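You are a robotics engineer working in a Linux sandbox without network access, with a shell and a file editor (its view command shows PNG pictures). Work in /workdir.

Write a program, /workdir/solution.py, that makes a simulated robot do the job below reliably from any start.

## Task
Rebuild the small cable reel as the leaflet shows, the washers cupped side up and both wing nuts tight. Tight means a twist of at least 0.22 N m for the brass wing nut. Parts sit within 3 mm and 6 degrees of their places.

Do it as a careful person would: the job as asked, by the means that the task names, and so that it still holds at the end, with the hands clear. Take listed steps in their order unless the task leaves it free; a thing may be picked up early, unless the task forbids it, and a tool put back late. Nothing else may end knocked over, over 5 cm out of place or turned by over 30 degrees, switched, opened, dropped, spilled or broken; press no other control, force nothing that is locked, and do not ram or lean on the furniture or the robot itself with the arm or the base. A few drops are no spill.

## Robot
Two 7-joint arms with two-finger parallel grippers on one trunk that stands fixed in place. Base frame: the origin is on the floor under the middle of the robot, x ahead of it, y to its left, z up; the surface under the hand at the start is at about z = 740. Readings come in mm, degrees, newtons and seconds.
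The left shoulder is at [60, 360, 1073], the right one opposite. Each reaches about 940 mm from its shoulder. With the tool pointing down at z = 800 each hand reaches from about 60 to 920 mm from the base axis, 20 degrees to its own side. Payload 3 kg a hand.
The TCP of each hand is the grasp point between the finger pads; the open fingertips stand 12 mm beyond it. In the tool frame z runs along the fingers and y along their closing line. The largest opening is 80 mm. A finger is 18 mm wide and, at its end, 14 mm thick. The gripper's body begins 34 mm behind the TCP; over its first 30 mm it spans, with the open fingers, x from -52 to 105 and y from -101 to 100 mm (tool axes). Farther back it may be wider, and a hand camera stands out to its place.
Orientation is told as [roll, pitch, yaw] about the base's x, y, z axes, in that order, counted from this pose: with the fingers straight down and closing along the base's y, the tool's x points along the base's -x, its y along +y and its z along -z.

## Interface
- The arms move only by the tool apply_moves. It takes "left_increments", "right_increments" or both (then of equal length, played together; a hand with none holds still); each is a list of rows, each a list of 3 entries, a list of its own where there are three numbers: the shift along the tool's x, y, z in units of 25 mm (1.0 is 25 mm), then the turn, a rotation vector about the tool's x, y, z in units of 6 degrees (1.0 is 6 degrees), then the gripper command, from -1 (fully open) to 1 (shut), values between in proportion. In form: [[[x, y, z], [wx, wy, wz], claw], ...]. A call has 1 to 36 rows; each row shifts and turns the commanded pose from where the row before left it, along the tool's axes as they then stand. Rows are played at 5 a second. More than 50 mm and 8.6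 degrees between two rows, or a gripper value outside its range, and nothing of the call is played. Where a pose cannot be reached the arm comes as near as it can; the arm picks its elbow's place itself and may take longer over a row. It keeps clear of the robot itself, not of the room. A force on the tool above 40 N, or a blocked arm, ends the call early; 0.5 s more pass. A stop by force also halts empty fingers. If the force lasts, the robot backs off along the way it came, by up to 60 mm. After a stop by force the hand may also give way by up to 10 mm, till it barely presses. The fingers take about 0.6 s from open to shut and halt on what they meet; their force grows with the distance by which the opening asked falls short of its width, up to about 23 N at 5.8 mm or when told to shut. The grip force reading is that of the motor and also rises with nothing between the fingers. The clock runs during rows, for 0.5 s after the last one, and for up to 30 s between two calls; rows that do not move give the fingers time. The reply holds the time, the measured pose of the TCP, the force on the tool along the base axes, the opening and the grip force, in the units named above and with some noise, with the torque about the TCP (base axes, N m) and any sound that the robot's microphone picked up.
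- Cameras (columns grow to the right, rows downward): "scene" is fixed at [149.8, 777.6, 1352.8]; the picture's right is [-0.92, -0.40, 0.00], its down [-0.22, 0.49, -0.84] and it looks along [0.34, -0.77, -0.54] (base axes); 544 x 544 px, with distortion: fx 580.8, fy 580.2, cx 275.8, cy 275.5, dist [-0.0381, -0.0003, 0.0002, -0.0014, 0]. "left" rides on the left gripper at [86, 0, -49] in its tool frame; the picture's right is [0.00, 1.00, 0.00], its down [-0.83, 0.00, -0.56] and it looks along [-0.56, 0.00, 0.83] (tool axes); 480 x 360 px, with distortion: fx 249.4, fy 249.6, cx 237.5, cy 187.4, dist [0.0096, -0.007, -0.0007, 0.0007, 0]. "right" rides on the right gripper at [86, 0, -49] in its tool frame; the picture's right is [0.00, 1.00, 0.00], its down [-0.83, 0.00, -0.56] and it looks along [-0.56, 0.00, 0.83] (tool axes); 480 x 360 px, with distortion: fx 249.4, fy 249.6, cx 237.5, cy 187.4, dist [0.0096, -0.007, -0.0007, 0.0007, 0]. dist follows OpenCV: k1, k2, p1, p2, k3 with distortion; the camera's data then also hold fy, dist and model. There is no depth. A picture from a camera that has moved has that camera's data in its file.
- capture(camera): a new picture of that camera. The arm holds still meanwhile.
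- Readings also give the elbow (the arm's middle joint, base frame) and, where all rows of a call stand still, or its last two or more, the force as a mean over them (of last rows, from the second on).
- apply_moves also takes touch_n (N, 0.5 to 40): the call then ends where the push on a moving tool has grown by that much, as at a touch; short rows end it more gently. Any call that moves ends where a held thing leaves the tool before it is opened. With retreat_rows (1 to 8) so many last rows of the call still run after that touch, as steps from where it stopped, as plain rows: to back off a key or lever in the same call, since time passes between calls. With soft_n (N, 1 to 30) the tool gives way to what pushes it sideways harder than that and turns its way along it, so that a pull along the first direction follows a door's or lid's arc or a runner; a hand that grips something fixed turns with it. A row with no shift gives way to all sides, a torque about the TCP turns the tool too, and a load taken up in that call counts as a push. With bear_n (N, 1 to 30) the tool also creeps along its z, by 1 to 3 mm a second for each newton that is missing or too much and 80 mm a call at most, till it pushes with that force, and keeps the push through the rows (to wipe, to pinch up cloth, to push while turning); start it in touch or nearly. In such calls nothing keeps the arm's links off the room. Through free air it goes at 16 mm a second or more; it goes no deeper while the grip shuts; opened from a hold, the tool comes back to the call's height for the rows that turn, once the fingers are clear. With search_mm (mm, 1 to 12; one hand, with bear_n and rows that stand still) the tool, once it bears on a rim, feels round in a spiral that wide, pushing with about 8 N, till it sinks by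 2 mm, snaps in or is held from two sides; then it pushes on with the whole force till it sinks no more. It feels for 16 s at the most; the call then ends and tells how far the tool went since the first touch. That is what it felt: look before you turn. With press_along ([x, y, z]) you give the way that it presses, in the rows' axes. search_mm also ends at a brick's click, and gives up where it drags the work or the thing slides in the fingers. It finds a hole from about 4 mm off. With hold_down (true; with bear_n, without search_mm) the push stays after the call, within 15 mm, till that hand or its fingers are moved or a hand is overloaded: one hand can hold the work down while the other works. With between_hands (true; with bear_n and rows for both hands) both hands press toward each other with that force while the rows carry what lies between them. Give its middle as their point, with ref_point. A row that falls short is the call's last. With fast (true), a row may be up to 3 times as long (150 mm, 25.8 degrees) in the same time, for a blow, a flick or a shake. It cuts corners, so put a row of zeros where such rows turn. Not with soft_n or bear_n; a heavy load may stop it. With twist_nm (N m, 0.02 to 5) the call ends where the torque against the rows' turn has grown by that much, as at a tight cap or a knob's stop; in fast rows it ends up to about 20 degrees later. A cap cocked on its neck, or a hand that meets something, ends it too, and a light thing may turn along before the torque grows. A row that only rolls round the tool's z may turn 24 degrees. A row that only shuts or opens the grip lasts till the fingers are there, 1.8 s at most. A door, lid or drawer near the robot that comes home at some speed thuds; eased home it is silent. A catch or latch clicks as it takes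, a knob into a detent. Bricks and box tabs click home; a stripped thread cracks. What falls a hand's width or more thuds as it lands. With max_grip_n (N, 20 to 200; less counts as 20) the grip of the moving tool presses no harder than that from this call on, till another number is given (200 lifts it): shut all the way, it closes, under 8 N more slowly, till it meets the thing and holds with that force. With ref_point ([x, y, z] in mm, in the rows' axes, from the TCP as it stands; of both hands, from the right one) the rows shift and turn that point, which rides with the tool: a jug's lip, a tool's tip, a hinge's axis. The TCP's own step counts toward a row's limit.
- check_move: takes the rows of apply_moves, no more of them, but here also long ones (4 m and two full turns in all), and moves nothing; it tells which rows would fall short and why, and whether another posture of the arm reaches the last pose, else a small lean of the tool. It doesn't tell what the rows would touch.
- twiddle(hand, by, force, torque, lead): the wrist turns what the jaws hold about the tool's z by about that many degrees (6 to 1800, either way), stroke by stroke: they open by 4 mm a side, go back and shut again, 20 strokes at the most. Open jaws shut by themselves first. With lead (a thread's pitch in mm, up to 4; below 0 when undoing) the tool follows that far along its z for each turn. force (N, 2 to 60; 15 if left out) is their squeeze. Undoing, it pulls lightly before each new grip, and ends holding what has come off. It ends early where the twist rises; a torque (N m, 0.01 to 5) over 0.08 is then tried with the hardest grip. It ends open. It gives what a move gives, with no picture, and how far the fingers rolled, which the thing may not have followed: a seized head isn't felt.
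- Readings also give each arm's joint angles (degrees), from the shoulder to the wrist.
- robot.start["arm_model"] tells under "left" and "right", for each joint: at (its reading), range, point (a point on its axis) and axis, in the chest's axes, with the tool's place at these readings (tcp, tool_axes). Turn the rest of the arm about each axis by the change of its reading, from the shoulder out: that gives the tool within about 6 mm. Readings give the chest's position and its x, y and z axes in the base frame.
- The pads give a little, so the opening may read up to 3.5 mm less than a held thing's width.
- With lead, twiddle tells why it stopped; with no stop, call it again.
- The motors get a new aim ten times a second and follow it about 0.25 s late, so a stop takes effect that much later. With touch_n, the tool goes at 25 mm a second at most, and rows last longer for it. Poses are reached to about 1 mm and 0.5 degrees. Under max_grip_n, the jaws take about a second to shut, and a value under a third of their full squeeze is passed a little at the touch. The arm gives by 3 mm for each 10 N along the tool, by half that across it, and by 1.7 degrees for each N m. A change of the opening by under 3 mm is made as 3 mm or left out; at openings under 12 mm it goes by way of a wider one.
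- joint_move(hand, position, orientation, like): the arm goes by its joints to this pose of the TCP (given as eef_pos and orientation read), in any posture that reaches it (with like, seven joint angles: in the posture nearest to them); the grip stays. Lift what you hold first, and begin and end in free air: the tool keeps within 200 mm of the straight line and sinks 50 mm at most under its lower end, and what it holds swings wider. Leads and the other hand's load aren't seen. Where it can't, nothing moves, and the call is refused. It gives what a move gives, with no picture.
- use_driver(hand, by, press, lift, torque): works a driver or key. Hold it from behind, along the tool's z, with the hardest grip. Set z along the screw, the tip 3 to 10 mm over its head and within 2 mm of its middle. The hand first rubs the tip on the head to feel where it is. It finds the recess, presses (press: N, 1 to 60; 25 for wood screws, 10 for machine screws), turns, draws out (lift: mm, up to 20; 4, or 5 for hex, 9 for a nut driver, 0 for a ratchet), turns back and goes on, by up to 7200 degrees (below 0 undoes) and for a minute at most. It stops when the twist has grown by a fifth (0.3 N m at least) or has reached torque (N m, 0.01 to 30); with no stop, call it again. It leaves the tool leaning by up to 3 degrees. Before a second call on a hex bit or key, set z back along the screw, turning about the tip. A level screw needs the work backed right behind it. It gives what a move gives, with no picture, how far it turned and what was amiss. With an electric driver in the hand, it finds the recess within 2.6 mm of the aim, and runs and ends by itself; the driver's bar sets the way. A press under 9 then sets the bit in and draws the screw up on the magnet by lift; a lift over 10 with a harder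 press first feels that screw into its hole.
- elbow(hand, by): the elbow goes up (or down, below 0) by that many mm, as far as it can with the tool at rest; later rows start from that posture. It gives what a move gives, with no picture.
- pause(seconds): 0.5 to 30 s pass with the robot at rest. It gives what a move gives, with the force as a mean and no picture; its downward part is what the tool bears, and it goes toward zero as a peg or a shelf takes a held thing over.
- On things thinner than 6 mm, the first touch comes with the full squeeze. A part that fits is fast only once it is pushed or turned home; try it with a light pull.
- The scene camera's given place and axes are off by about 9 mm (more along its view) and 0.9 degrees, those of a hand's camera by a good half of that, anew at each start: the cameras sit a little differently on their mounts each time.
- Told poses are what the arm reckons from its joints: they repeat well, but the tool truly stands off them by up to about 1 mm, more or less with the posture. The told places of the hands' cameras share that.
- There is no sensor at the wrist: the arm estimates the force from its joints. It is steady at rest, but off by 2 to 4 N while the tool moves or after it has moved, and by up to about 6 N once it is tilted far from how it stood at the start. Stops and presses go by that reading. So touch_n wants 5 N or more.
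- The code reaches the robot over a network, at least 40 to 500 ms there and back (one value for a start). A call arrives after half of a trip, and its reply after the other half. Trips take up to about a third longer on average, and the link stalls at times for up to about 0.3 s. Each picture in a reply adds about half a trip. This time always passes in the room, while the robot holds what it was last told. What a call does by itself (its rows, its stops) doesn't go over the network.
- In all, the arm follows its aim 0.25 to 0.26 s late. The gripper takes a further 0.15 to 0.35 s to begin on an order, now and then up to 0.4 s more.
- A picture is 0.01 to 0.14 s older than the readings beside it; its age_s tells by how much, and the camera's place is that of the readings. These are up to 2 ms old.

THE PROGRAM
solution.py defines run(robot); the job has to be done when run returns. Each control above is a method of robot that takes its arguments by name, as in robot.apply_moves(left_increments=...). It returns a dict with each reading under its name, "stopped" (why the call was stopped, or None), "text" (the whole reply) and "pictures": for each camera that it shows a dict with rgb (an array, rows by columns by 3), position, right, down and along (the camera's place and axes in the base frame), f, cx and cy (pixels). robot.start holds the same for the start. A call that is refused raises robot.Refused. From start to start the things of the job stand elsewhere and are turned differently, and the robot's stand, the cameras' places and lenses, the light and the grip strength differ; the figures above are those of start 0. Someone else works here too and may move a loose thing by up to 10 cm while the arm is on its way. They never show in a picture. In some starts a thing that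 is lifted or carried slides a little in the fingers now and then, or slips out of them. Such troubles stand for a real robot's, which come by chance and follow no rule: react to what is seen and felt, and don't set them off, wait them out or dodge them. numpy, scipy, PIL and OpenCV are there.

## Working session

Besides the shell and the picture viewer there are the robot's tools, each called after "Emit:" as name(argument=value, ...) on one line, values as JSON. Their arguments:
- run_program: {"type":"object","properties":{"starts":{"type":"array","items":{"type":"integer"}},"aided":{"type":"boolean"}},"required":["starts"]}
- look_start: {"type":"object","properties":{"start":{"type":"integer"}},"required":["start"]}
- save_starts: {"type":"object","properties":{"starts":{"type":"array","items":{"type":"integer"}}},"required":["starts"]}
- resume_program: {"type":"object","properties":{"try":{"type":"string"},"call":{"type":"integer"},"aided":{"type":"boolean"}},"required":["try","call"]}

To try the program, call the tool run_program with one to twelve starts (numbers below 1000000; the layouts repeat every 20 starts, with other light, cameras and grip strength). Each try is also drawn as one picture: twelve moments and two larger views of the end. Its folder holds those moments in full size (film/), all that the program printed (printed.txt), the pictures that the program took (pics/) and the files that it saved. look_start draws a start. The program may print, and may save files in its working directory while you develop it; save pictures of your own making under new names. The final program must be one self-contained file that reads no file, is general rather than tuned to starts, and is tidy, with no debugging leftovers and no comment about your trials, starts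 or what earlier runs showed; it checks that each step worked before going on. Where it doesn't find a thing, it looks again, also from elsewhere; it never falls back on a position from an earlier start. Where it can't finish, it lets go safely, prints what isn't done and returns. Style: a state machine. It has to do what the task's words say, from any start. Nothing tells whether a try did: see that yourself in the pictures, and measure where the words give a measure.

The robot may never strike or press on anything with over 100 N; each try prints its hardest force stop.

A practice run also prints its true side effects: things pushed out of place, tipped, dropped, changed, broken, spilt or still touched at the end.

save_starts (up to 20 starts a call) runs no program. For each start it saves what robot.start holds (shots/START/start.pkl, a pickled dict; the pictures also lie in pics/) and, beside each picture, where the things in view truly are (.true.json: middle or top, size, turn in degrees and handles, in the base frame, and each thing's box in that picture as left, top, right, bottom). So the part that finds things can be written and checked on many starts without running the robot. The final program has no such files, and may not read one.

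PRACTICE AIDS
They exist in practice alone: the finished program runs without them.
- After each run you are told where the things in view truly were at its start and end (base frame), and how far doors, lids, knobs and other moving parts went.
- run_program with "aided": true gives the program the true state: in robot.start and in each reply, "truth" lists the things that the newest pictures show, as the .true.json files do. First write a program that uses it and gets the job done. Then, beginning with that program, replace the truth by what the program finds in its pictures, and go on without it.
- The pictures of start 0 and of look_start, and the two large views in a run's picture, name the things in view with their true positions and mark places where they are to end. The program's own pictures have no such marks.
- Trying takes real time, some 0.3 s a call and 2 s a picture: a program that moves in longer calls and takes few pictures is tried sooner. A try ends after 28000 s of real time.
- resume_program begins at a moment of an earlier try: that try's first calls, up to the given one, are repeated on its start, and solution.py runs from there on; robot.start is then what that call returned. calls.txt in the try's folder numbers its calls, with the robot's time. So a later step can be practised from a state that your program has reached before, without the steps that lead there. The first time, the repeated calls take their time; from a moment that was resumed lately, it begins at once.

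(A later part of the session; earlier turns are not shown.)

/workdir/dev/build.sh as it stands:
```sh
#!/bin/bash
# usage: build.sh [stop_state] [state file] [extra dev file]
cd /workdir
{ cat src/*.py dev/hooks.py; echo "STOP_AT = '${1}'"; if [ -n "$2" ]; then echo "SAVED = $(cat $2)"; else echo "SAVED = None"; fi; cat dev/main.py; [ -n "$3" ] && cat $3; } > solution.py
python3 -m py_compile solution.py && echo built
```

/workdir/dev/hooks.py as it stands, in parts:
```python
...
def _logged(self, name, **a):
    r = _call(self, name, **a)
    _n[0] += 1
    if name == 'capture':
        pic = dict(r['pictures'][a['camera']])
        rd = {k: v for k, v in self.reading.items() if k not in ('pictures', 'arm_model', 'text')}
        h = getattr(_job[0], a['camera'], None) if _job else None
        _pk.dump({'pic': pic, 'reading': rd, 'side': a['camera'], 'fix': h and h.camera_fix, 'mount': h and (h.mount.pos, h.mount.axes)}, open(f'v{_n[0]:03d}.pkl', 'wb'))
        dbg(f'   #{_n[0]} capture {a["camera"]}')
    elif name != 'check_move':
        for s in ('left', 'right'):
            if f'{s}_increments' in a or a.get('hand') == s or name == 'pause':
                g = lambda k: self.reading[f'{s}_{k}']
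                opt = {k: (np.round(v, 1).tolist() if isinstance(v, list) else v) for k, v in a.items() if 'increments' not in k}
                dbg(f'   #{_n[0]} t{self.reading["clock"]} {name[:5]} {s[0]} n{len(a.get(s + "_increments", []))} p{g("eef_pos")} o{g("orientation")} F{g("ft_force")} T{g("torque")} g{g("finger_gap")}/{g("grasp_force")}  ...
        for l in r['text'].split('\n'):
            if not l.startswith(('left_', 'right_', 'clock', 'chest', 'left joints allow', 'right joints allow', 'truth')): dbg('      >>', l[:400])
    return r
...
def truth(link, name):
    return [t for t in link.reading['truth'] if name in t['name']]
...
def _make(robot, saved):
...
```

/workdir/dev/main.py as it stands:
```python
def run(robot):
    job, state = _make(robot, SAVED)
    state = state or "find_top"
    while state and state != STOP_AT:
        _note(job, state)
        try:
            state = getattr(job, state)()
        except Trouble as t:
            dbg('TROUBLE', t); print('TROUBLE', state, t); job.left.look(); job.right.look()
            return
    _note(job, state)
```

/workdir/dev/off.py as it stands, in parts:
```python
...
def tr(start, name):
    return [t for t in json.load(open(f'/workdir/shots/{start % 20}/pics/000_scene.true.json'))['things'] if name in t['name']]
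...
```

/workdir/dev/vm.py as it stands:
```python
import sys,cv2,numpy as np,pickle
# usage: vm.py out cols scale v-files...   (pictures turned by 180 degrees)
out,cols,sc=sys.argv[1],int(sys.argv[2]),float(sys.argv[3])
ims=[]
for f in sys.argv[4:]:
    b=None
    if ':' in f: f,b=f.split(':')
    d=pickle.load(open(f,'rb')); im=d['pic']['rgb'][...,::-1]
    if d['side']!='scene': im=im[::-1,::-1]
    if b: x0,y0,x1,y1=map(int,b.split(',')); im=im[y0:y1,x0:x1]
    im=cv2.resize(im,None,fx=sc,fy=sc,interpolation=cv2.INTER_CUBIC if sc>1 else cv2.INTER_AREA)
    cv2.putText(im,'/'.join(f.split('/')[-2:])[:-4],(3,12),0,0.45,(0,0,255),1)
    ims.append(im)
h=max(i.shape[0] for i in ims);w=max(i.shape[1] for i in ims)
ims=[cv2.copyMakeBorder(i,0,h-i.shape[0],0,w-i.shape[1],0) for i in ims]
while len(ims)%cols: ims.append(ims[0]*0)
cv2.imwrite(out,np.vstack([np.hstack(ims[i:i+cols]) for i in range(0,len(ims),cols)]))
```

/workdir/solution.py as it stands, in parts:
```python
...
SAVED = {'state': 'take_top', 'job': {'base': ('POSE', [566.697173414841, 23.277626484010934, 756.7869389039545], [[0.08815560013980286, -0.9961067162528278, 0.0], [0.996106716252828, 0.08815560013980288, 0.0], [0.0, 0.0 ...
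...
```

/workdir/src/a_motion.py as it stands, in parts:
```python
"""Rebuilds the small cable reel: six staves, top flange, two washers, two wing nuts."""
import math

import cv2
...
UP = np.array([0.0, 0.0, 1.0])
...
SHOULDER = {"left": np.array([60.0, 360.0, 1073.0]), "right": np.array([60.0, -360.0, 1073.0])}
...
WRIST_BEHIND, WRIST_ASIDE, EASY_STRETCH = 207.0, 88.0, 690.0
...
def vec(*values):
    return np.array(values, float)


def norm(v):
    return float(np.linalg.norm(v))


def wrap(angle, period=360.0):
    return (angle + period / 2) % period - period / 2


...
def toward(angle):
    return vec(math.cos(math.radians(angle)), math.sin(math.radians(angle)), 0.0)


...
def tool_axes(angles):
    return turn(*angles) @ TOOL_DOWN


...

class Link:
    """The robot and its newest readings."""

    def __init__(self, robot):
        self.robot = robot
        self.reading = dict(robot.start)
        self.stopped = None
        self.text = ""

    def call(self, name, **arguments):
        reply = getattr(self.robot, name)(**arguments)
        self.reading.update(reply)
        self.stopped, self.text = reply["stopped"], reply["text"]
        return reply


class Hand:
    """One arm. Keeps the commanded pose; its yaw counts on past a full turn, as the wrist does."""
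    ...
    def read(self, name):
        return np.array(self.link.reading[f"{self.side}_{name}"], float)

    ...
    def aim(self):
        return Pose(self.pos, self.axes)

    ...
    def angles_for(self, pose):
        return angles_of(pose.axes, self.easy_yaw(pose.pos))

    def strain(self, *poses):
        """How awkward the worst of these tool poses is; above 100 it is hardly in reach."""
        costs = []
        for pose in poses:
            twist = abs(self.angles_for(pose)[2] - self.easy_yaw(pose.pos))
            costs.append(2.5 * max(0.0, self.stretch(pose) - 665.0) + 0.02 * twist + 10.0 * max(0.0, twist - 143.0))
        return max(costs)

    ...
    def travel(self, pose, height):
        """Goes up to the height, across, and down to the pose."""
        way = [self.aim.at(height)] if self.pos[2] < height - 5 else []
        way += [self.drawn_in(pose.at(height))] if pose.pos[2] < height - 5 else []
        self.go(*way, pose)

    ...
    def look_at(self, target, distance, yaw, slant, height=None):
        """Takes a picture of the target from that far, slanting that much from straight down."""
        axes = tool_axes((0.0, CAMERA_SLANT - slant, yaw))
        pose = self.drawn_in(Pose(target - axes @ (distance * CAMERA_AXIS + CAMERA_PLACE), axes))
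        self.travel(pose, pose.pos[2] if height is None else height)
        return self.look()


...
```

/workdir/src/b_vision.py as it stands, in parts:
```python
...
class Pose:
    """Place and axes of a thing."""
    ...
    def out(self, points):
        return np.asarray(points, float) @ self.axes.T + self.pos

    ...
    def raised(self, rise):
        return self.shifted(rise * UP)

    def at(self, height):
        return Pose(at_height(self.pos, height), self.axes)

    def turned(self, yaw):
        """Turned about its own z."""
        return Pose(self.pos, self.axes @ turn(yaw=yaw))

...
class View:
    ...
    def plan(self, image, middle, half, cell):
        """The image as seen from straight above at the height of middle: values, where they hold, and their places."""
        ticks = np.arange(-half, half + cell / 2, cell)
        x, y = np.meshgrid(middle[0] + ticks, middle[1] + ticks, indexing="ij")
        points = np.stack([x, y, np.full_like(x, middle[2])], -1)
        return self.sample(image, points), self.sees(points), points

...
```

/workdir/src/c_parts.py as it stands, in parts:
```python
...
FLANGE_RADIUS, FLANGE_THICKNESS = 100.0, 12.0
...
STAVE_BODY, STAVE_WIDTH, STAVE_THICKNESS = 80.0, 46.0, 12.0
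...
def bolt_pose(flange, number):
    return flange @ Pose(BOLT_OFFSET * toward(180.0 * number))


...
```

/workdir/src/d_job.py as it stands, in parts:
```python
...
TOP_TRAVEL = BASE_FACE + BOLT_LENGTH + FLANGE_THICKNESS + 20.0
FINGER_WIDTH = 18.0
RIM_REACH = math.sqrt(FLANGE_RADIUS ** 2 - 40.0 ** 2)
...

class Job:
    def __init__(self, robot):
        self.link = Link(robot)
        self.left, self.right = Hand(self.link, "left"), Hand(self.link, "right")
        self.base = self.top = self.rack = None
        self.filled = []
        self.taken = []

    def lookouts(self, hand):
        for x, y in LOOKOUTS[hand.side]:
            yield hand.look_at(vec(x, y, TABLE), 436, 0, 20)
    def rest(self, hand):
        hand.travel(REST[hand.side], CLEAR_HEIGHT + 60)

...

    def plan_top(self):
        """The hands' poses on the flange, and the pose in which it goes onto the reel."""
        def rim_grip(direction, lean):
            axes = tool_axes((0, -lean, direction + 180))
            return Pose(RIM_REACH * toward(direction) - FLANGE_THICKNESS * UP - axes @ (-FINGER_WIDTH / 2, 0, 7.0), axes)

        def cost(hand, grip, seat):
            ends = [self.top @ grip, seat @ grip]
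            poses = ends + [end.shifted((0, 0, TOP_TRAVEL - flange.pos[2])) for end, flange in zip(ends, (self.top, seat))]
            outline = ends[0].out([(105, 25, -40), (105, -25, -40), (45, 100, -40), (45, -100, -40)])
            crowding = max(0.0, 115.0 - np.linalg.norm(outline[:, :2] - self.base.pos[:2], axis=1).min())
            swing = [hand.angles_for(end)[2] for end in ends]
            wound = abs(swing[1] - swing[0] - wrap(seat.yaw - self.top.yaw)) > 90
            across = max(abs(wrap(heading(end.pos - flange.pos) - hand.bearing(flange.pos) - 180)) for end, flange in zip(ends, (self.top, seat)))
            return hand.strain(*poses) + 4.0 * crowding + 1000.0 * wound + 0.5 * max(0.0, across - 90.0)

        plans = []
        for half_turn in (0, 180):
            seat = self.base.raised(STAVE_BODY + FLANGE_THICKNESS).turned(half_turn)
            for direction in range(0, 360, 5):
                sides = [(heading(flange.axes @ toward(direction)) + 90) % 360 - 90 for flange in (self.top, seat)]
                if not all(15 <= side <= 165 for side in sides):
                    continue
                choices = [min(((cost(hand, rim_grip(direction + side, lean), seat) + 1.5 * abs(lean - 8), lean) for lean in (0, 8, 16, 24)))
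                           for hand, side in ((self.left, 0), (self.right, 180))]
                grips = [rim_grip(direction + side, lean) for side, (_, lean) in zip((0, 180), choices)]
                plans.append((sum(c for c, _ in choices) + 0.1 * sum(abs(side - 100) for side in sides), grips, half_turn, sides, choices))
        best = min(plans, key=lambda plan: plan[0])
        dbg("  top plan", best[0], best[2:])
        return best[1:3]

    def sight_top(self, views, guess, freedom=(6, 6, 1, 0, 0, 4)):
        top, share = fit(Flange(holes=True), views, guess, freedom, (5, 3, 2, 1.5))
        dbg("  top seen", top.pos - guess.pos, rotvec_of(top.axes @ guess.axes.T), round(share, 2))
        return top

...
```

```bash
cd /workdir && cat runs/011_start1/log.txt | cut -c1-250;  python3 dev/vm.py m.png 3 1.1 runs/011_start1/v*.pkl
```

```text
STATE take_top after call 115
   #116 t218.4 apply l n19 p[561.4,27.1,954.1] o[0.1,19.2,-33.5] F[-0.3,2.1,0.2] T[-0.41,-0.11,0.08] g54.3/0.0 j[29,28,5,95,-2,77,2] 
   #117 capture left
  base seen [0.11 0.07 0.12] -0.0 1.0
  top plan 37.82 (0, [152.8125073502472, 139.93970875993656], [(np.float64(1.6697975836367835), 8), (np.float64(26.878545936240794), 8)])
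   #118 t221.6 apply l n9 p[499.0,-182.3,913.1] o[0.0,-8.1,-27.1] F[-1.3,0.3,-0.3] T[-0.11,-0.13,0.01] g80.1/0.0 j[47,33,5,98,-9,42,30] 
   #119 t228.2 apply r n23 p[700.4,-287.4,912.3] o[0.1,-8.0,152.7] F[0.1,0.0,-0.9] T[-0.07,-0.01,0.03] g80.1/0.1 j[133,-57,-112,96,-49,73,-119] 
   #120 capture left
   #121 capture right
  top seen [-1.04  0.69 -0.6 ] [ 0.    0.   -0.19] 0.92
  top seen [ 0.03 -0.32 -0.16] [ 0.    0.   -0.06] 0.92
   #122 t230.8 apply l n7 p[499.4,-182.4,860.5] o[0.1,-8.0,-27.0] F[1.2,-1.4,0.6] T[0.12,0.17,0.07] g80.1/0.2 j[48,38,4,98,-10,37,31] 
   #122 t230.8 apply r n7 p[700.8,-288.7,862.0] o[0.1,-7.9,152.7] F[-0.7,-0.8,-0.9] T[-0.07,0.05,-0.04] g80.1/0.1 j[135,-60,-116,96,-52,68,-119] 
      >> the right forearm leant on something, up to 25 N
      >> stops so far: 1
      >> stopped in row 5 (right hand): the arm was blocked (forearm on something outside); the commanded pose is now the measured one
```

View /workdir/m.png

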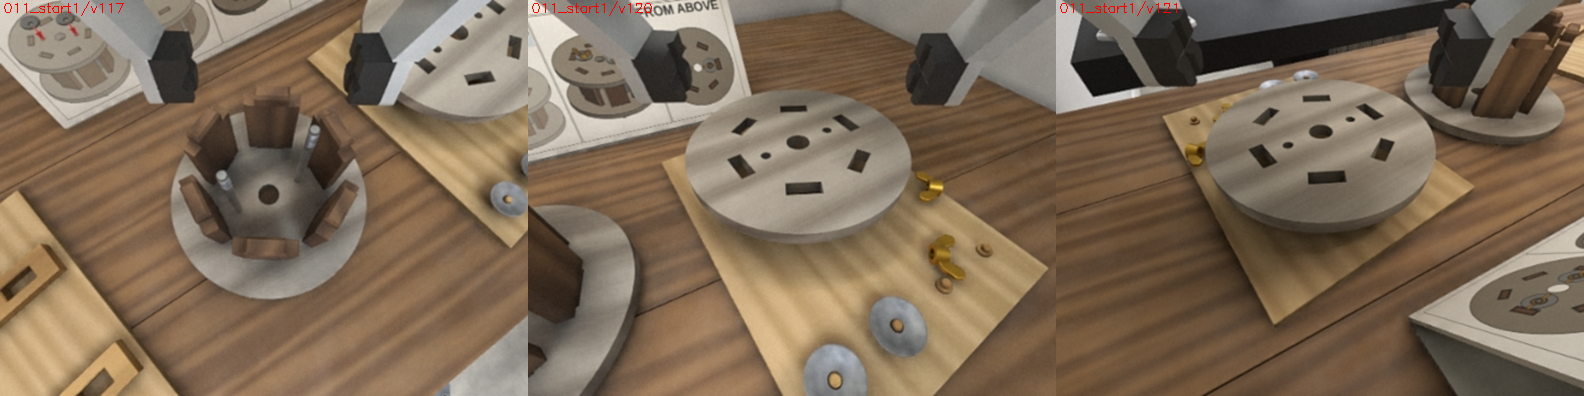

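```bash
cd /workdir && python3 - <<'EOF'
s=open('/workdir/src/d_job.py').read()
a=s.index('    def plan_top(self):'); b=s.index('    def sight_top(')
s=s[:a]+'''    def plan_top(self):
        """The hands' poses on the flange, and by how much it is turned against the bolted one."""
        def cost(hand, grip, seat):
            ends = [self.top @ grip, seat @ grip]
            lifted = [end.raised(TOP_TRAVEL - flange.pos[2]) for end, flange in zip(ends, (self.top, seat))]
            outline = ends[0].out([(105, 25, -40), (105, -25, -40), (35, 100, -40), (35, -100, -40), (35, 60, -40), (35, -60, -40)])
            crowding = max(0.0, 92.0 - np.linalg.norm(outline[:, :2] - self.base.pos[:2], axis=1).min())
            swing = hand.angles_for(ends[1])[2] - hand.angles_for(ends[0])[2]
            wound = abs(swing - wrap(seat.yaw - self.top.yaw)) > 90
            return hand.strain(*ends, *lifted) + 6.0 * crowding + 1000.0 * wound

        def nearness(grips, flange):
            wrists = [(flange @ grip).out((0, 0, -WRIST_BEHIND))[:2] for grip in grips]
            return min(off_segment(wrists[0], SHOULDER["right"][:2], wrists[1]), off_segment(wrists[1], SHOULDER["left"][:2], wrists[0]))

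        plans = []
        for half_turn in (0, 180):
            seat = self.base.raised(STAVE_BODY + FLANGE_THICKNESS).turned(half_turn)
            for direction in range(0, 360, 5):
                sides = [(flange.yaw + direction + 90) % 360 - 90 for flange in (self.top, seat)]
                if not all(10 <= side <= 170 for side in sides):
                    continue
                choices = [[(cost(hand, rim_grip(direction + side, lean), seat) + abs(lean - 8), rim_grip(direction + side, lean), lean) for lean in (0, 8, 16, 24)]
                           for hand, side in ((self.left, 0), (self.right, 180))]
                for (left_cost, left, a), (right_cost, right, b) in itertools.product(*choices):
                    near = min(nearness((left, right), flange) for flange in (self.top, seat))
                    plans.append((left_cost + right_cost + 1.5 * max(0.0, 230.0 - near), (left, right), half_turn, np.round(sides), a, b, round(near), round(left_cost), round(right_cost)))
        best = min(plans, key=lambda plan: plan[0])
        dbg("  top plan", best[0], best[2:])
        return best[1:3]

'''+s[b:]
s=s.replace('''

class Job:''','''

def rim_grip(direction, lean):
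    """The pose, on a flange, of an open hand whose fingers lie against the rim; it leans outward that much."""
    axes = tool_axes((0, -lean, direction + 180))
    return Pose(RIM_REACH * toward(direction) - FLANGE_THICKNESS * UP - axes @ (-FINGER_WIDTH / 2, 0, 7.0), axes)


class Job:''')
open('/workdir/src/d_job.py','w').write(s)
s=open('/workdir/src/a_motion.py').read()
s=s.replace("import math\n","import itertools\nimport math\n")
s=s.replace('''

class Link:''','''

def off_segment(p, a, b):
    """How far p is from the line between a and b."""
    part = np.clip((p - a) @ (b - a) / ((b - a) @ (b - a)), 0.0, 1.0)
    return norm(p - a - part * (b - a))


class Link:''')
open('/workdir/src/a_motion.py','w').write(s)
s=open('/workdir/dev/hooks.py').read()
s=s.replace("j{[round(x) for x in g(\"joint angles\")]}'","j{[round(x) for x in g(\"joint angles\")]} e{[round(x) for x in g(\"elbow\")]}'")
open('/workdir/dev/hooks.py','w').write(s)
EOF
cat > dev/r2.py <<'EOF'
from off import *
import off
def dbg(*a): print(*a)
off.dbg=dbg
def fake():
    j=Job.__new__(Job)
    for s in ('left','right'):
        h=Hand.__new__(Hand); h.side=s; setattr(j,s,h)
    return j
if __name__=='__main__':
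  for s in range(20):
    b=tr(s,'bolted')[0]; l=tr(s,'loose')[0]
    j=fake(); j.base=Pose((*b['centre'][:2],757),yaw=b['yaw']); j.top=Pose((*l['centre'][:2],796),yaw=l['yaw'])
    t=time.time(); print(s,end=''); j.plan_top()
  print(time.time()-t)
EOF
cd dev; python3 r2.py; cd ..;  dev/build.sh "" runs/010_start1/state115.txt
```

```text
0  top plan 10.279543990894638 (180, array([120.,  75.]), 16, 8, 247, 9, 1)
1  top plan 13.192086095695537 (0, array([123., 110.]), 8, 16, 241, 4, 9)
2  top plan 0.7733500656754695 (0, array([62., 82.]), 8, 8, 261, 1, 0)
3  top plan 11.036106085094783 (0, array([125.,  38.]), 16, 8, 235, 9, 2)
4  top plan 9.6027575962141 (0, array([102., 131.]), 16, 8, 277, 8, 1)
5  top plan 2.6007308586874966 (0, array([ 66., 146.]), 8, 8, 231, 1, 1)
6  top plan 1.6847471518164623 (180, array([75., 53.]), 8, 8, 259, 1, 1)
7  top plan 2.4254133790978725 (0, array([114.,  55.]), 8, 8, 233, 1, 1)
8  top plan 1.0444963289014124 (0, array([50., 94.]), 8, 8, 261, 1, 0)
9  top plan 1.6542302263175994 (180, array([ 51., 127.]), 8, 8, 259, 1, 1)
10  top plan 320.6398628374493 (0, array([120., 143.]), 24, 0, 249, 114, 206)
11  top plan 0.7776554137534482 (180, array([59., 86.]), 8, 8, 261, 1, 0)
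12  top plan 2.61340332218617 (180, array([107.,  34.]), 8, 8, 232, 1, 1)
13  top plan 57.65143356667214 (0, array([125.,  36.]), 0, 24, 228, 37, 18)
14  top plan 50.600179673528416 (0, array([130.,  49.]), 8, 24, 231, 33, 18)
15  top plan 0.9067162237847544 (180, array([ 78., 103.]), 8, 8, 261, 0, 1)
16  top plan 1.4067794156087627 (0, array([ 81., 108.]), 8, 8, 259, 0, 1)
17  top plan 0.7486630763623197 (180, array([63., 86.]), 8, 8, 261, 1, 0)
18  top plan 10.411475616008893 (180, array([111.,  56.]), 16, 8, 233, 9, 2)
19  top plan 30.008707715006153 (180, array([120.,  32.]), 24, 8, 243, 28, 2)
0.13106632232666016
built
```

Emit:
resume_program(try="010_start1", call=115, aided=true)

```text
start 1: the program ran to its end; ended at 275 s after 40 calls; force stops 0; side effects: none; picture: runs/012_start1/film.png
truly, at the start (base frame, mm): bolted reel flange middle [568.0, 23.0, 803.0], turned -95.0 degrees; reel stave middle [476.0, 373.0, 801.0], turned 12.0 degrees; reel stave middle [491.0, 307.0, 801.0], turned 12.0 degrees; reel stave middle [505.0, 240.0, 801.0], turned 12.0 degrees; reel stave middle [594.0, 398.0, 801.0], turned 12.0 degrees; reel stave middle [608.0, 332.0, 801.0], turned 12.0 degrees; reel stave middle [622.0, 265.0, 801.0], turned 12.0 degrees; loose reel flange middle [599.0, -234.0, 790.0], turned -82.0 degrees; cupped washer middle [432.0, -174.0, 761.0], turned -82.0 degrees; cupped washer middle [439.0, -225.0, 761.0], turned -82.0 degrees; brass wing nut middle [463.0, -297.0, 757.0], turned -34.0 degrees; brass wing nut middle [525.0, -340.0, 757.0], turned 143.0 degrees; stave board middle [549.0, 319.0, 750.0], turned -78.0 degrees; leaflet middle [854.0, -38.0, 873.0], turned -91.0 degrees; flange board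 middle [554.0, -240.0, 762.0], turned -82.0 degrees
truly, at the end (base frame, mm): bolted reel flange middle [567.0, 23.0, 803.0], turned -95.0 degrees; reel stave middle [515.0, -2.0, 797.0], turned 25.0 degrees; reel stave middle [520.0, 57.0, 797.0], turned -35.0 degrees; reel stave middle [572.0, 81.0, 797.0], turned -95.0 degrees; reel stave middle [620.0, 48.0, 797.0], turned -155.0 degrees; reel stave middle [615.0, -10.0, 797.0], turned 145.0 degrees; reel stave middle [563.0, -34.0, 797.0], turned -95.0 degrees; loose reel flange middle [568.0, 23.0, 843.0], turned -95.0 degrees; cupped washer middle [432.0, -174.0, 761.0], turned -82.0 degrees; cupped washer middle [439.0, -225.0, 761.0], turned -82.0 degrees; brass wing nut middle [461.0, -296.0, 757.0], turned -33.0 degrees; brass wing nut middle [523.0, -339.0, 757.0], turned 143.0 degrees; flange board middle [554.0, -240.0, 762.0], turned -82.0 degrees; stave board middle [549.0, 319.0, 750.0], turned -78.0 degrees; leaflet middle [854.0, -38.0, 873.0], turned -91.0 degrees
```

```bash
cd /workdir && cat runs/012_start1/log.txt | sed 's/ j\[.*\] e/ e/' | cut -c1-170;  python3 dev/vm.py m.png 4 0.85 $(ls runs/012_start1/v*.pkl | tail -12)
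```

```text
STATE take_top after call 115
   #116 t218.4 apply l n19 p[561.3,27.6,954.1] o[0.0,19.1,-33.6] F[-0.4,1.5,0.5] T[-0.35,-0.12,0.06] g54.3/0.1 e[247,247,1316] 
   #117 capture left
  base seen [0.13 0.15 0.07] -0.0 1.0
  top plan 17.15 (0, array([123., 110.]), 8, 16, 241, 8, 9)
   #118 t221.4 apply l n8 p[538.7,-138.6,913.2] o[0.0,-8.1,-57.3] F[-1.6,0.5,1.3] T[-0.1,-0.22,0.07] g80.1/0.0 e[239,208,1299] 
   #119 t226.0 apply r n19 p[661.1,-331.2,910.4] o[0.0,-15.8,123.0] F[-1.3,-0.3,-0.1] T[0.03,-0.19,0.02] g80.1/0.1 e[268,-356,1325] 
   #120 capture left
   #121 capture right
  top seen [-1.02  0.87 -0.39] [ 0.    0.   -0.21] 0.97
  top seen [-0.35  0.08 -0.19] [ 0.    0.   -0.01] 0.94
   #122 t229.2 apply l n7 p[538.6,-138.6,815.5] o[0.0,-8.1,-57.3] F[-1.0,-0.8,0.5] T[0.0,-0.13,0.11] g80.1/0.2 e[266,184,1255] 
   #122 t229.2 apply r n7 p[660.8,-332.4,813.3] o[0.0,-15.8,123.0] F[-0.2,-0.1,0.5] T[-0.06,-0.03,0.06] g80.1/0.0 e[309,-358,1285] 
   #123 t231.4 apply l n7 p[538.4,-139.0,791.1] o[0.0,-8.1,-57.3] F[0.2,-0.7,0.4] T[0.1,0.03,0.01] g80.1/0.0 e[273,177,1241] {'touch_n': 8}
   #123 t231.4 apply r n7 p[660.7,-332.3,788.7] o[0.0,-15.8,122.9] F[-2.1,0.2,0.5] T[-0.1,-0.18,0.05] g80.1/0.1 e[319,-355,1272] {'touch_n': 8}
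   #124 capture left
   #125 capture right
   #126 t234.2 apply l n6 p[543.7,-146.9,791.1] o[0.0,-8.1,-57.3] F[-0.5,0.9,-0.7] T[-0.14,-0.03,-0.01] g80.1/0.0 e[275,174,1234] 
   #126 t234.2 apply r n6 p[655.2,-323.7,789.2] o[0.0,-15.8,123.0] F[0.7,-2.0,-0.9] T[0.12,-0.05,-0.18] g80.1/0.0 e[316,-352,1275] 
   #127 t235.8 apply l n3 p[544.3,-148.9,791.2] o[0.0,-8.1,-57.3] F[-0.3,0.3,0.6] T[-0.05,-0.1,0.03] g80.1/0.0 e[275,173,1233] 
   #127 t235.8 apply r n3 p[654.9,-321.9,788.8] o[0.0,-15.8,123.0] F[0.4,-0.9,-0.7] T[-0.05,-0.07,-0.1] g80.1/0.1 e[316,-351,1275] 
   #128 t237.2 apply l n3 p[544.6,-149.5,791.0] o[0.0,-8.0,-57.4] F[-2.8,1.7,1.0] T[-0.01,-0.1,-0.02] g80.1/0.2 e[275,173,1232] 
   #128 t237.2 apply r n3 p[654.6,-321.6,788.9] o[0.0,-15.8,122.8] F[2.4,-2.1,-1.3] T[-0.09,-0.07,-0.2] g80.1/0.1 e[316,-351,1276] 
   #129 t238.6 apply l n3 p[544.7,-149.6,790.7] o[-0.1,-7.9,-57.4] F[-4.7,4.6,2.0] T[0.0,-0.09,-0.04] g80.1/0.1 e[275,173,1232] 
   #129 t238.6 apply r n3 p[654.3,-321.6,789.4] o[-0.1,-15.7,122.6] F[4.5,-4.2,-1.3] T[-0.05,-0.04,-0.29] g80.1/0.1 e[315,-351,1276] 
   #130 t240.1 apply l n3 p[544.8,-149.8,790.5] o[-0.1,-7.8,-57.5] F[-6.2,6.8,3.4] T[0.01,-0.03,-0.09] g80.1/0.1 e[276,173,1231] 
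   #130 t240.1 apply r n3 p[654.1,-321.9,789.6] o[-0.1,-15.6,122.5] F[6.0,-5.6,-0.4] T[-0.03,-0.06,-0.32] g80.1/0.0 e[315,-351,1277] 
   #131 t241.9 apply l n5 p[544.9,-149.9,803.7] o[-0.1,-7.7,-57.5] F[-6.1,4.9,-1.1] T[0.1,-0.03,-0.16] g80.1/0.0 e[273,176,1239] 
   #131 t241.9 apply r n5 p[654.0,-321.7,803.5] o[-0.1,-15.6,122.5] F[5.6,-6.0,-2.1] T[0.01,0.06,-0.3] g80.1/0.1 e[309,-352,1284] 
   #132 capture left
  top seen [0. 0. 0.] [0. 0. 0.] 0.0
   #133 capture right
  top seen [0. 0. 0.] [0. 0. 0.] 0.0
   #134 t245.2 apply l n8 p[544.8,-149.2,890.2] o[0.0,-7.6,-57.5] F[-7.0,6.0,-2.2] T[-0.05,-0.2,-0.21] g80.1/0.1 e[251,196,1281] 
   #134 t245.2 apply r n8 p[654.1,-321.2,890.5] o[0.0,-15.6,122.5] F[5.4,-6.2,-2.1] T[-0.06,0.05,-0.26] g80.1/0.0 e[271,-354,1322] 
   #135 t248.2 apply l n11 p[538.5,-15.2,891.3] o[0.0,-7.8,-63.8] F[-3.3,2.5,1.4] T[0.25,0.14,-0.22] g80.1/0.2 e[228,263,1335] 
   #135 t248.2 apply r n11 p[628.1,-198.1,889.6] o[0.2,-15.5,116.1] F[5.0,-5.1,-0.8] T[0.02,-0.07,-0.22] g80.1/0.0 e[256,-316,1331] 
   #136 t251.2 apply l n11 p[533.1,118.4,891.4] o[0.1,-7.9,-70.3] F[-3.6,4.4,-0.1] T[0.14,-0.05,-0.31] g80.1/0.1 e[198,312,1365] 
   #136 t251.2 apply r n11 p[601.7,-73.6,889.2] o[0.2,-15.9,109.6] F[2.9,-5.8,-2.1] T[0.01,-0.07,0.04] g80.1/0.0 e[251,-280,1326] 
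   #137 capture left
  top seen [0. 0. 0.] [0. 0. 0.] 0.0
   #138 capture right
  top seen [0. 0. 0.] [0. 0. 0.] 0.0
   #139 t254.1 apply l n6 p[532.8,118.6,876.8] o[0.1,-7.8,-70.2] F[-3.9,7.2,1.3] T[-0.03,-0.1,-0.25] g80.1/0.2 e[207,309,1360] 
   #139 t254.1 apply r n6 p[601.4,-73.3,874.4] o[0.2,-15.9,109.6] F[2.6,-7.4,0.8] T[0.03,-0.14,0.0] g80.1/0.1 e[257,-278,1320] 
   #140 capture left
  top seen [-0.06 -0.42 -0.84] [-0.59 -0.27  0.32] 0.97
   #141 capture right
  top seen [0. 0. 0.] [0. 0. 0.] 0.0
   #142 t256.6 apply l n4 p[532.8,118.1,872.7] o[0.1,-7.8,-70.2] F[-3.4,4.6,0.4] T[0.15,-0.12,-0.19] g80.1/0.0 e[210,309,1358] 
   #142 t256.6 apply r n4 p[601.8,-73.5,870.6] o[0.2,-15.9,109.7] F[1.6,-5.7,0.6] T[-0.08,-0.16,0.1] g80.1/0.0 e[259,-278,1318] 
   #143 t258.2 apply l n4 p[533.2,118.4,869.6] o[0.1,-7.8,-70.3] F[-3.9,3.9,0.5] T[0.26,-0.12,-0.21] g80.1/0.1 e[212,308,1357] 
   #143 t258.2 apply r n4 p[601.7,-73.3,867.5] o[0.2,-15.9,109.6] F[2.7,-6.0,-0.1] T[0.0,-0.04,0.03] g80.1/0.1 e[260,-277,1317] 
   #144 t259.9 apply l n4 p[533.2,118.3,866.5] o[0.1,-7.8,-70.3] F[-2.9,4.2,0.7] T[0.2,-0.01,-0.22] g80.1/0.0 e[215,308,1356] 
   #144 t259.9 apply r n4 p[601.8,-73.4,864.5] o[0.2,-15.9,109.6] F[2.5,-5.5,-0.7] T[-0.06,-0.09,0.09] g80.1/0.1 e[262,-277,1316] 
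   #145 t261.6 apply l n4 p[533.1,118.2,862.3] o[0.1,-7.8,-70.2] F[-3.9,5.4,0.9] T[0.12,-0.08,-0.16] g80.1/0.0 e[217,307,1354] 
   #145 t261.6 apply r n4 p[602.1,-73.5,860.4] o[0.2,-15.9,109.7] F[1.7,-6.4,0.0] T[0.01,-0.16,0.1] g80.1/0.1 e[264,-276,1314] 
   #146 t263.4 apply l n5 p[533.0,118.2,857.5] o[0.0,-7.8,-70.3] F[-2.0,3.6,-0.5] T[0.2,0.11,-0.22] g80.1/0.0 e[221,306,1352] 
   #146 t263.4 apply r n5 p[601.8,-73.5,855.1] o[0.2,-15.9,109.6] F[2.8,-5.6,-0.5] T[0.01,-0.01,0.16] g80.1/0.0 e[266,-275,1312] 
   #147 t265.2 apply l n5 p[533.2,118.5,852.2] o[0.0,-7.8,-70.3] F[-4.6,5.7,0.3] T[-0.01,-0.13,-0.18] g80.1/0.1 e[224,306,1350] 
   #147 t265.2 apply r n5 p[601.9,-73.2,850.2] o[0.2,-16.0,109.6] F[3.0,-5.3,1.5] T[0.03,0.02,0.16] g80.1/0.0 e[268,-275,1309] 
   #148 t267.0 apply l n5 p[533.0,118.2,847.1] o[0.1,-7.9,-70.3] F[-2.9,5.5,0.7] T[0.05,0.04,-0.14] g80.1/0.1 e[228,305,1348] 
   #148 t267.0 apply r n5 p[601.4,-73.8,845.5] o[0.2,-16.0,109.6] F[3.9,-5.4,0.7] T[0.05,0.14,0.16] g80.1/0.1 e[270,-274,1308] 
   #149 t268.8 apply l n5 p[533.0,117.9,843.5] o[0.0,-7.9,-70.2] F[-2.3,5.7,3.1] T[0.03,0.1,-0.14] g80.1/0.0 e[230,304,1346] 
   #149 t268.8 apply r n5 p[601.7,-73.7,841.3] o[0.1,-16.0,109.6] F[3.5,-4.4,1.5] T[0.05,0.05,0.04] g80.1/0.1 e[272,-274,1306] 
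   #150 capture left
   #151 capture right
   #152 t271.8 apply l n6 p[528.7,130.0,842.7] o[0.2,-8.1,-70.0] F[0.7,-1.1,1.7] T[0.18,0.0,-0.08] g80.1/0.0 e[227,308,1349] 
   #152 t271.8 apply r n6 p[605.8,-85.7,840.8] o[0.1,-16.0,109.8] F[-1.1,1.2,1.3] T[-0.14,0.03,-0.13] g80.1/0.0 e[274,-278,1306] 
   #153 t273.8 apply l n6 p[528.4,130.1,922.7] o[0.2,-8.1,-70.0] F[2.1,-0.4,0.1] T[0.13,0.18,0.0] g80.1/0.1 e[171,319,1378] 
   #153 t273.8 apply r n6 p[605.9,-85.3,920.8] o[0.1,-16.0,109.8] F[-0.3,-0.1,-0.5] T[0.04,0.06,-0.09] g80.1/0.1 e[239,-292,1337] 
   #154 capture left
  top seen [ 0.15 -0.33 -0.02] [-0.07 -0.1   0.3 ] 0.87
   #155 capture right
  top seen [ 0.99 -1.01  0.18] [ 0.1  -0.03  0.37] 0.87
STATE None after call 155
```

View /workdir/m.png

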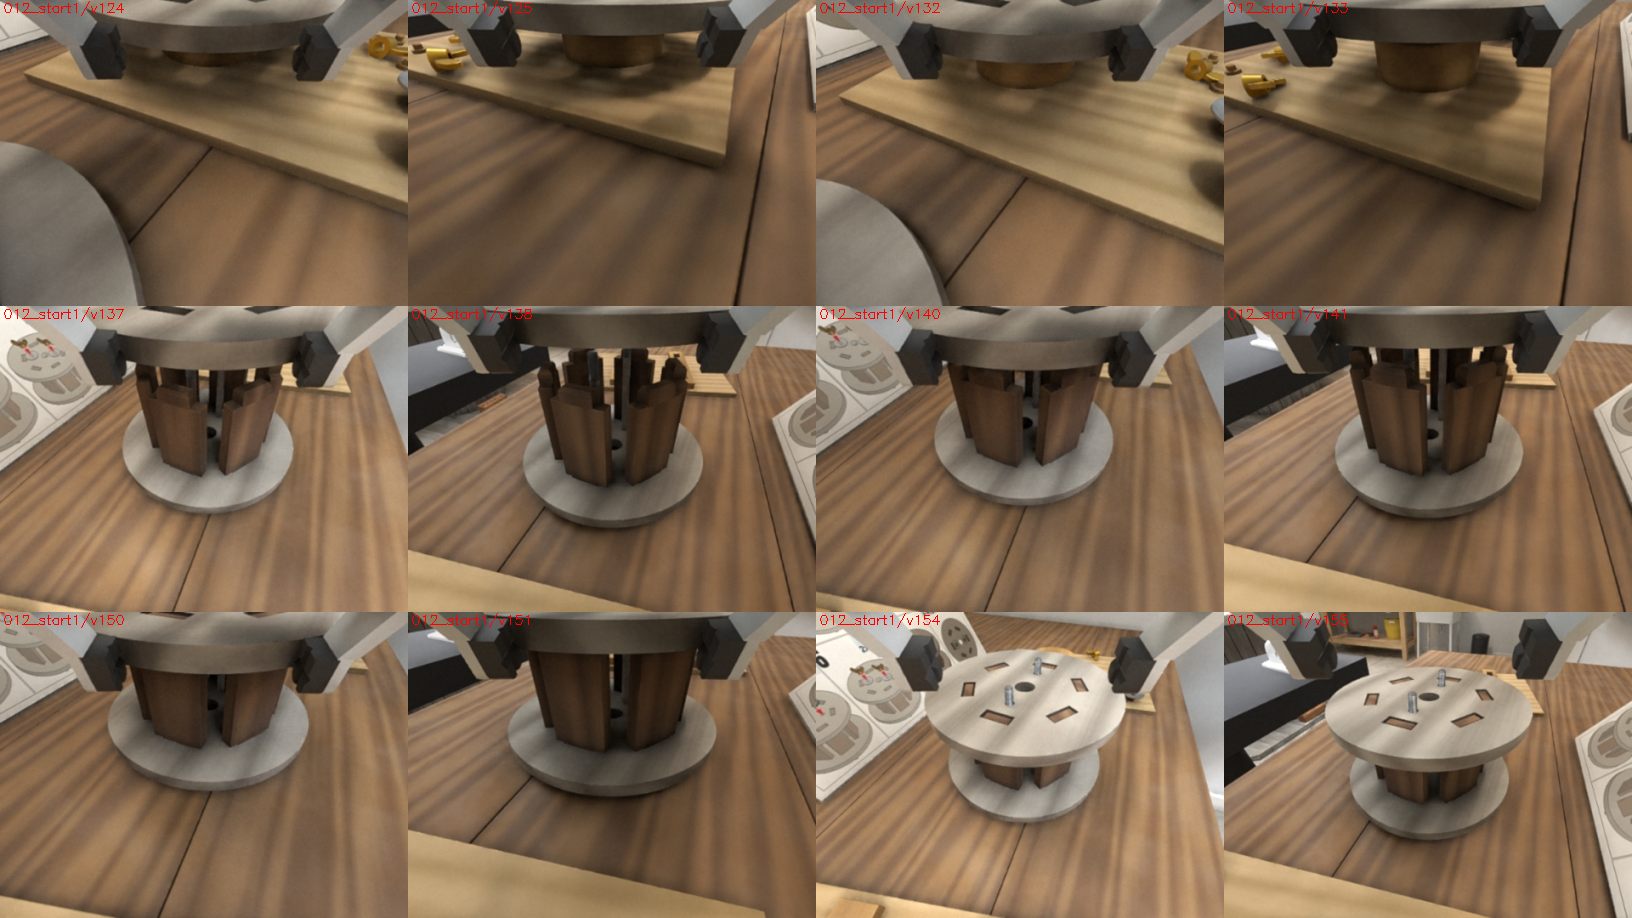

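```bash
cd /workdir && cat > dev/x.py <<'EOF'
def run(robot):
    job, state = _make(robot, SAVED)
    L, R = job.left, job.right
    job.rest(L)
    R.travel(R.aim.at(960), 960)
    b = job.base.raised(92)
    bolt = bolt_pose(b, 0).pos + 10 * UP
    R.look_at(bolt, 110, 30, 34, 930); R.look_at(bolt, 130, 30, 60, 930)
    w = vec(432, -174, 762)
    R.look_at(w, 125, 8, 34, 930); R.look_at(w, 140, 8, 60)
    n = vec(462, -297, 757)
    for yaw in (-34, 56, 146):
        R.look_at(n, 125, yaw, 34, 840)
    R.look_at(n, 150, 56, 10, 840)
    R.look_at(vec(599, -234, 784), 200, 20, 34, 900)
    job.link.call('pause', seconds=0.5)
    dbg(truth(job.link, 'nut'))
EOF
dev/build.sh "" runs/012_start1/state155.txt dev/x.py
```

```text
built
```

Emit:
resume_program(try="012_start1", call=40, aided=true)

```text
start 1: the program crashed; ended at 99 s after 11 calls; force stops 0; side effects: none; picture: runs/013_start1/film.png
truly, at the start (base frame, mm): bolted reel flange middle [568.0, 23.0, 803.0], turned -95.0 degrees; reel stave middle [476.0, 373.0, 801.0], turned 12.0 degrees; reel stave middle [491.0, 307.0, 801.0], turned 12.0 degrees; reel stave middle [505.0, 240.0, 801.0], turned 12.0 degrees; reel stave middle [594.0, 398.0, 801.0], turned 12.0 degrees; reel stave middle [608.0, 332.0, 801.0], turned 12.0 degrees; reel stave middle [622.0, 265.0, 801.0], turned 12.0 degrees; loose reel flange middle [599.0, -234.0, 790.0], turned -82.0 degrees; cupped washer middle [432.0, -174.0, 761.0], turned -82.0 degrees; cupped washer middle [439.0, -225.0, 761.0], turned -82.0 degrees; brass wing nut middle [463.0, -297.0, 757.0], turned -34.0 degrees; brass wing nut middle [525.0, -340.0, 757.0], turned 143.0 degrees; stave board middle [549.0, 319.0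, 750.0], turned -78.0 degrees; leaflet middle [854.0, -38.0, 873.0], turned -91.0 degrees; flange board middle [554.0, -240.0, 762.0], turned -82.0 degrees
truly, at the end (base frame, mm): bolted reel flange middle [568.0, 23.0, 803.0], turned -95.0 degrees; reel stave middle [476.0, 373.0, 801.0], turned 12.0 degrees; reel stave middle [491.0, 307.0, 801.0], turned 12.0 degrees; reel stave middle [572.0, 81.0, 797.0], turned -95.0 degrees; reel stave middle [594.0, 398.0, 801.0], turned 12.0 degrees; reel stave middle [608.0, 332.0, 801.0], turned 12.0 degrees; reel stave middle [622.0, 265.0, 801.0], turned 12.0 degrees; stave board middle [549.0, 319.0, 750.0], turned -78.0 degrees; flange board middle [554.0, -240.0, 762.0], turned -82.0 degrees
Traceback (most recent call last):
  File "solution.py", line 1042, in run
    R.look_at(n, 125, yaw, 34, 840)
    ~~~~~~~~~^^^^^^^^^^^^^^^^^^^^^^
  File "solution.py", line 243, in look_at
    self.travel(pose, pose.pos[2] if height is None else height)
    ~~~~~~~~~~~^^^^^^^^^^^^^^^^^^^^^^^^^^^^^^^^^^^^^^^^^^^^^^^^^
  File "solution.py", line 220, in travel
    self.go(*way, pose)
    ~~~~~~~^^^^^^^^^^^^
  File "solution.py", line 203, in go
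    raise Trouble(f"the {self.side} hand did not get through: {self.link.stopped or 'out of reach'}")
<run_path>.Trouble: the right hand did not get through: out of reach
```

Emit:
resume_program(try="012_start1", call=155, aided=true)

```text
start 1: the program ran to its end; ended at 314 s after 21 calls; force stops 0; side effects: none; picture: runs/014_start1/film.png
truly, at the start (base frame, mm): bolted reel flange middle [568.0, 23.0, 803.0], turned -95.0 degrees; reel stave middle [476.0, 373.0, 801.0], turned 12.0 degrees; reel stave middle [491.0, 307.0, 801.0], turned 12.0 degrees; reel stave middle [505.0, 240.0, 801.0], turned 12.0 degrees; reel stave middle [594.0, 398.0, 801.0], turned 12.0 degrees; reel stave middle [608.0, 332.0, 801.0], turned 12.0 degrees; reel stave middle [622.0, 265.0, 801.0], turned 12.0 degrees; loose reel flange middle [599.0, -234.0, 790.0], turned -82.0 degrees; cupped washer middle [432.0, -174.0, 761.0], turned -82.0 degrees; cupped washer middle [439.0, -225.0, 761.0], turned -82.0 degrees; brass wing nut middle [463.0, -297.0, 757.0], turned -34.0 degrees; brass wing nut middle [525.0, -340.0, 757.0], turned 143.0 degrees; stave board middle [549.0, 319.0, 750.0], turned -78.0 degrees; leaflet middle [854.0, -38.0, 873.0], turned -91.0 degrees; flange board middle [554.0, -240.0, 762.0], turned -82.0 degrees
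truly, at the end (base frame, mm): bolted reel flange middle [567.0, 23.0, 803.0], turned -95.0 degrees; reel stave middle [515.0, -2.0, 797.0], turned 25.0 degrees; reel stave middle [520.0, 57.0, 797.0], turned -35.0 degrees; reel stave middle [572.0, 81.0, 797.0], turned -95.0 degrees; reel stave middle [620.0, 48.0, 797.0], turned -155.0 degrees; reel stave middle [615.0, -10.0, 797.0], turned 145.0 degrees; reel stave middle [563.0, -34.0, 797.0], turned -95.0 degrees; loose reel flange middle [568.0, 23.0, 843.0], turned -95.0 degrees; cupped washer middle [432.0, -174.0, 761.0], turned -82.0 degrees; cupped washer middle [439.0, -225.0, 761.0], turned -82.0 degrees; brass wing nut middle [461.0, -296.0, 757.0], turned -33.0 degrees; brass wing nut middle [523.0, -339.0, 757.0], turned 143.0 degrees; flange board middle [554.0, -240.0, 762.0], turned -82.0 degrees; stave board middle [549.0, 319.0, 750.0], turned -78.0 degrees; leaflet middle [854.0, -38.0, 873.0], turned -91.0 degrees
```

```bash
cd /workdir && tail -12 runs/014_start1/log.txt | cut -c1-420;  python3 dev/vm.py m.png 3 2.2 $(for f in runs/014_start1/v*.pkl; do echo $f:120,80,360,280; done)
```

```text
   #167 capture right
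   #168 t300.5 apply r n16 p[470.6,-285.5,811.3] o[0.0,0.4,56.0] F[-1.7,-0.4,-1.4] T[0.0,-0.18,-0.01] g80.1/0.0 j[55,16,-38,151,31,19,-68] e[188,-266,1358] 
   #169 capture right
   #170 t304.9 apply r n16 p[448.9,-289.8,810.9] o[0.1,0.3,146.1] F[0.3,-0.5,0.2] T[-0.04,-0.01,0.18] g80.1/0.0 j[47,12,-31,156,23,15,-152] e[183,-292,1368] 
   #171 capture right
   #172 t309.3 apply r n16 p[480.3,-272.6,824.5] o[-0.1,24.3,55.9] F[1.5,-1.6,-0.3] T[0.02,0.21,-0.14] g80.1/0.0 j[72,28,-53,137,10,46,-45] e[181,-199,1330] 
   #173 capture right
   #174 t312.5 apply r n10 p[574.5,-244.5,900.4] o[0.1,0.1,19.8] F[-0.4,-0.3,0.0] T[-0.02,-0.06,-0.06] g80.1/0.2 j[71,22,-58,130,29,41,-27] e[178,-232,1349] 
   #175 capture right
   #176 t314.3 pause l n0 p[420.9,340.0,1030.1] o[-0.2,0.0,0.1] F[1.4,-0.9,-0.8] T[0.02,0.2,-0.05] g80.1/0.1 j[-6,-31,9,155,6,56,-2] e[-30,337,1386] {'seconds': 0.5}
   #176 t314.3 pause r n0 p[574.4,-244.6,900.4] o[0.0,0.1,19.8] F[-0.2,-0.6,-0.2] T[0.02,-0.04,-0.05] g80.1/0.0 j[71,22,-58,130,29,41,-27] e[178,-232,1349] {'seconds': 0.5}
[{'name': 'brass wing nut', 'centre': [461.0, -296.0, 757.0], 'size': [39.0, 16.0, 21.0], 'yaw': -33.0, 'tilt': 90, 'foot_top_z': [744.0, 769.0]}, {'name': 'brass wing nut', 'centre': [523.0, -339.0, 757.0], 'size': [39.0, 16.0, 21.0], 'yaw': 143.0, 'tilt': 90, 'foot_top_z': [743.0, 770.0]}]
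```

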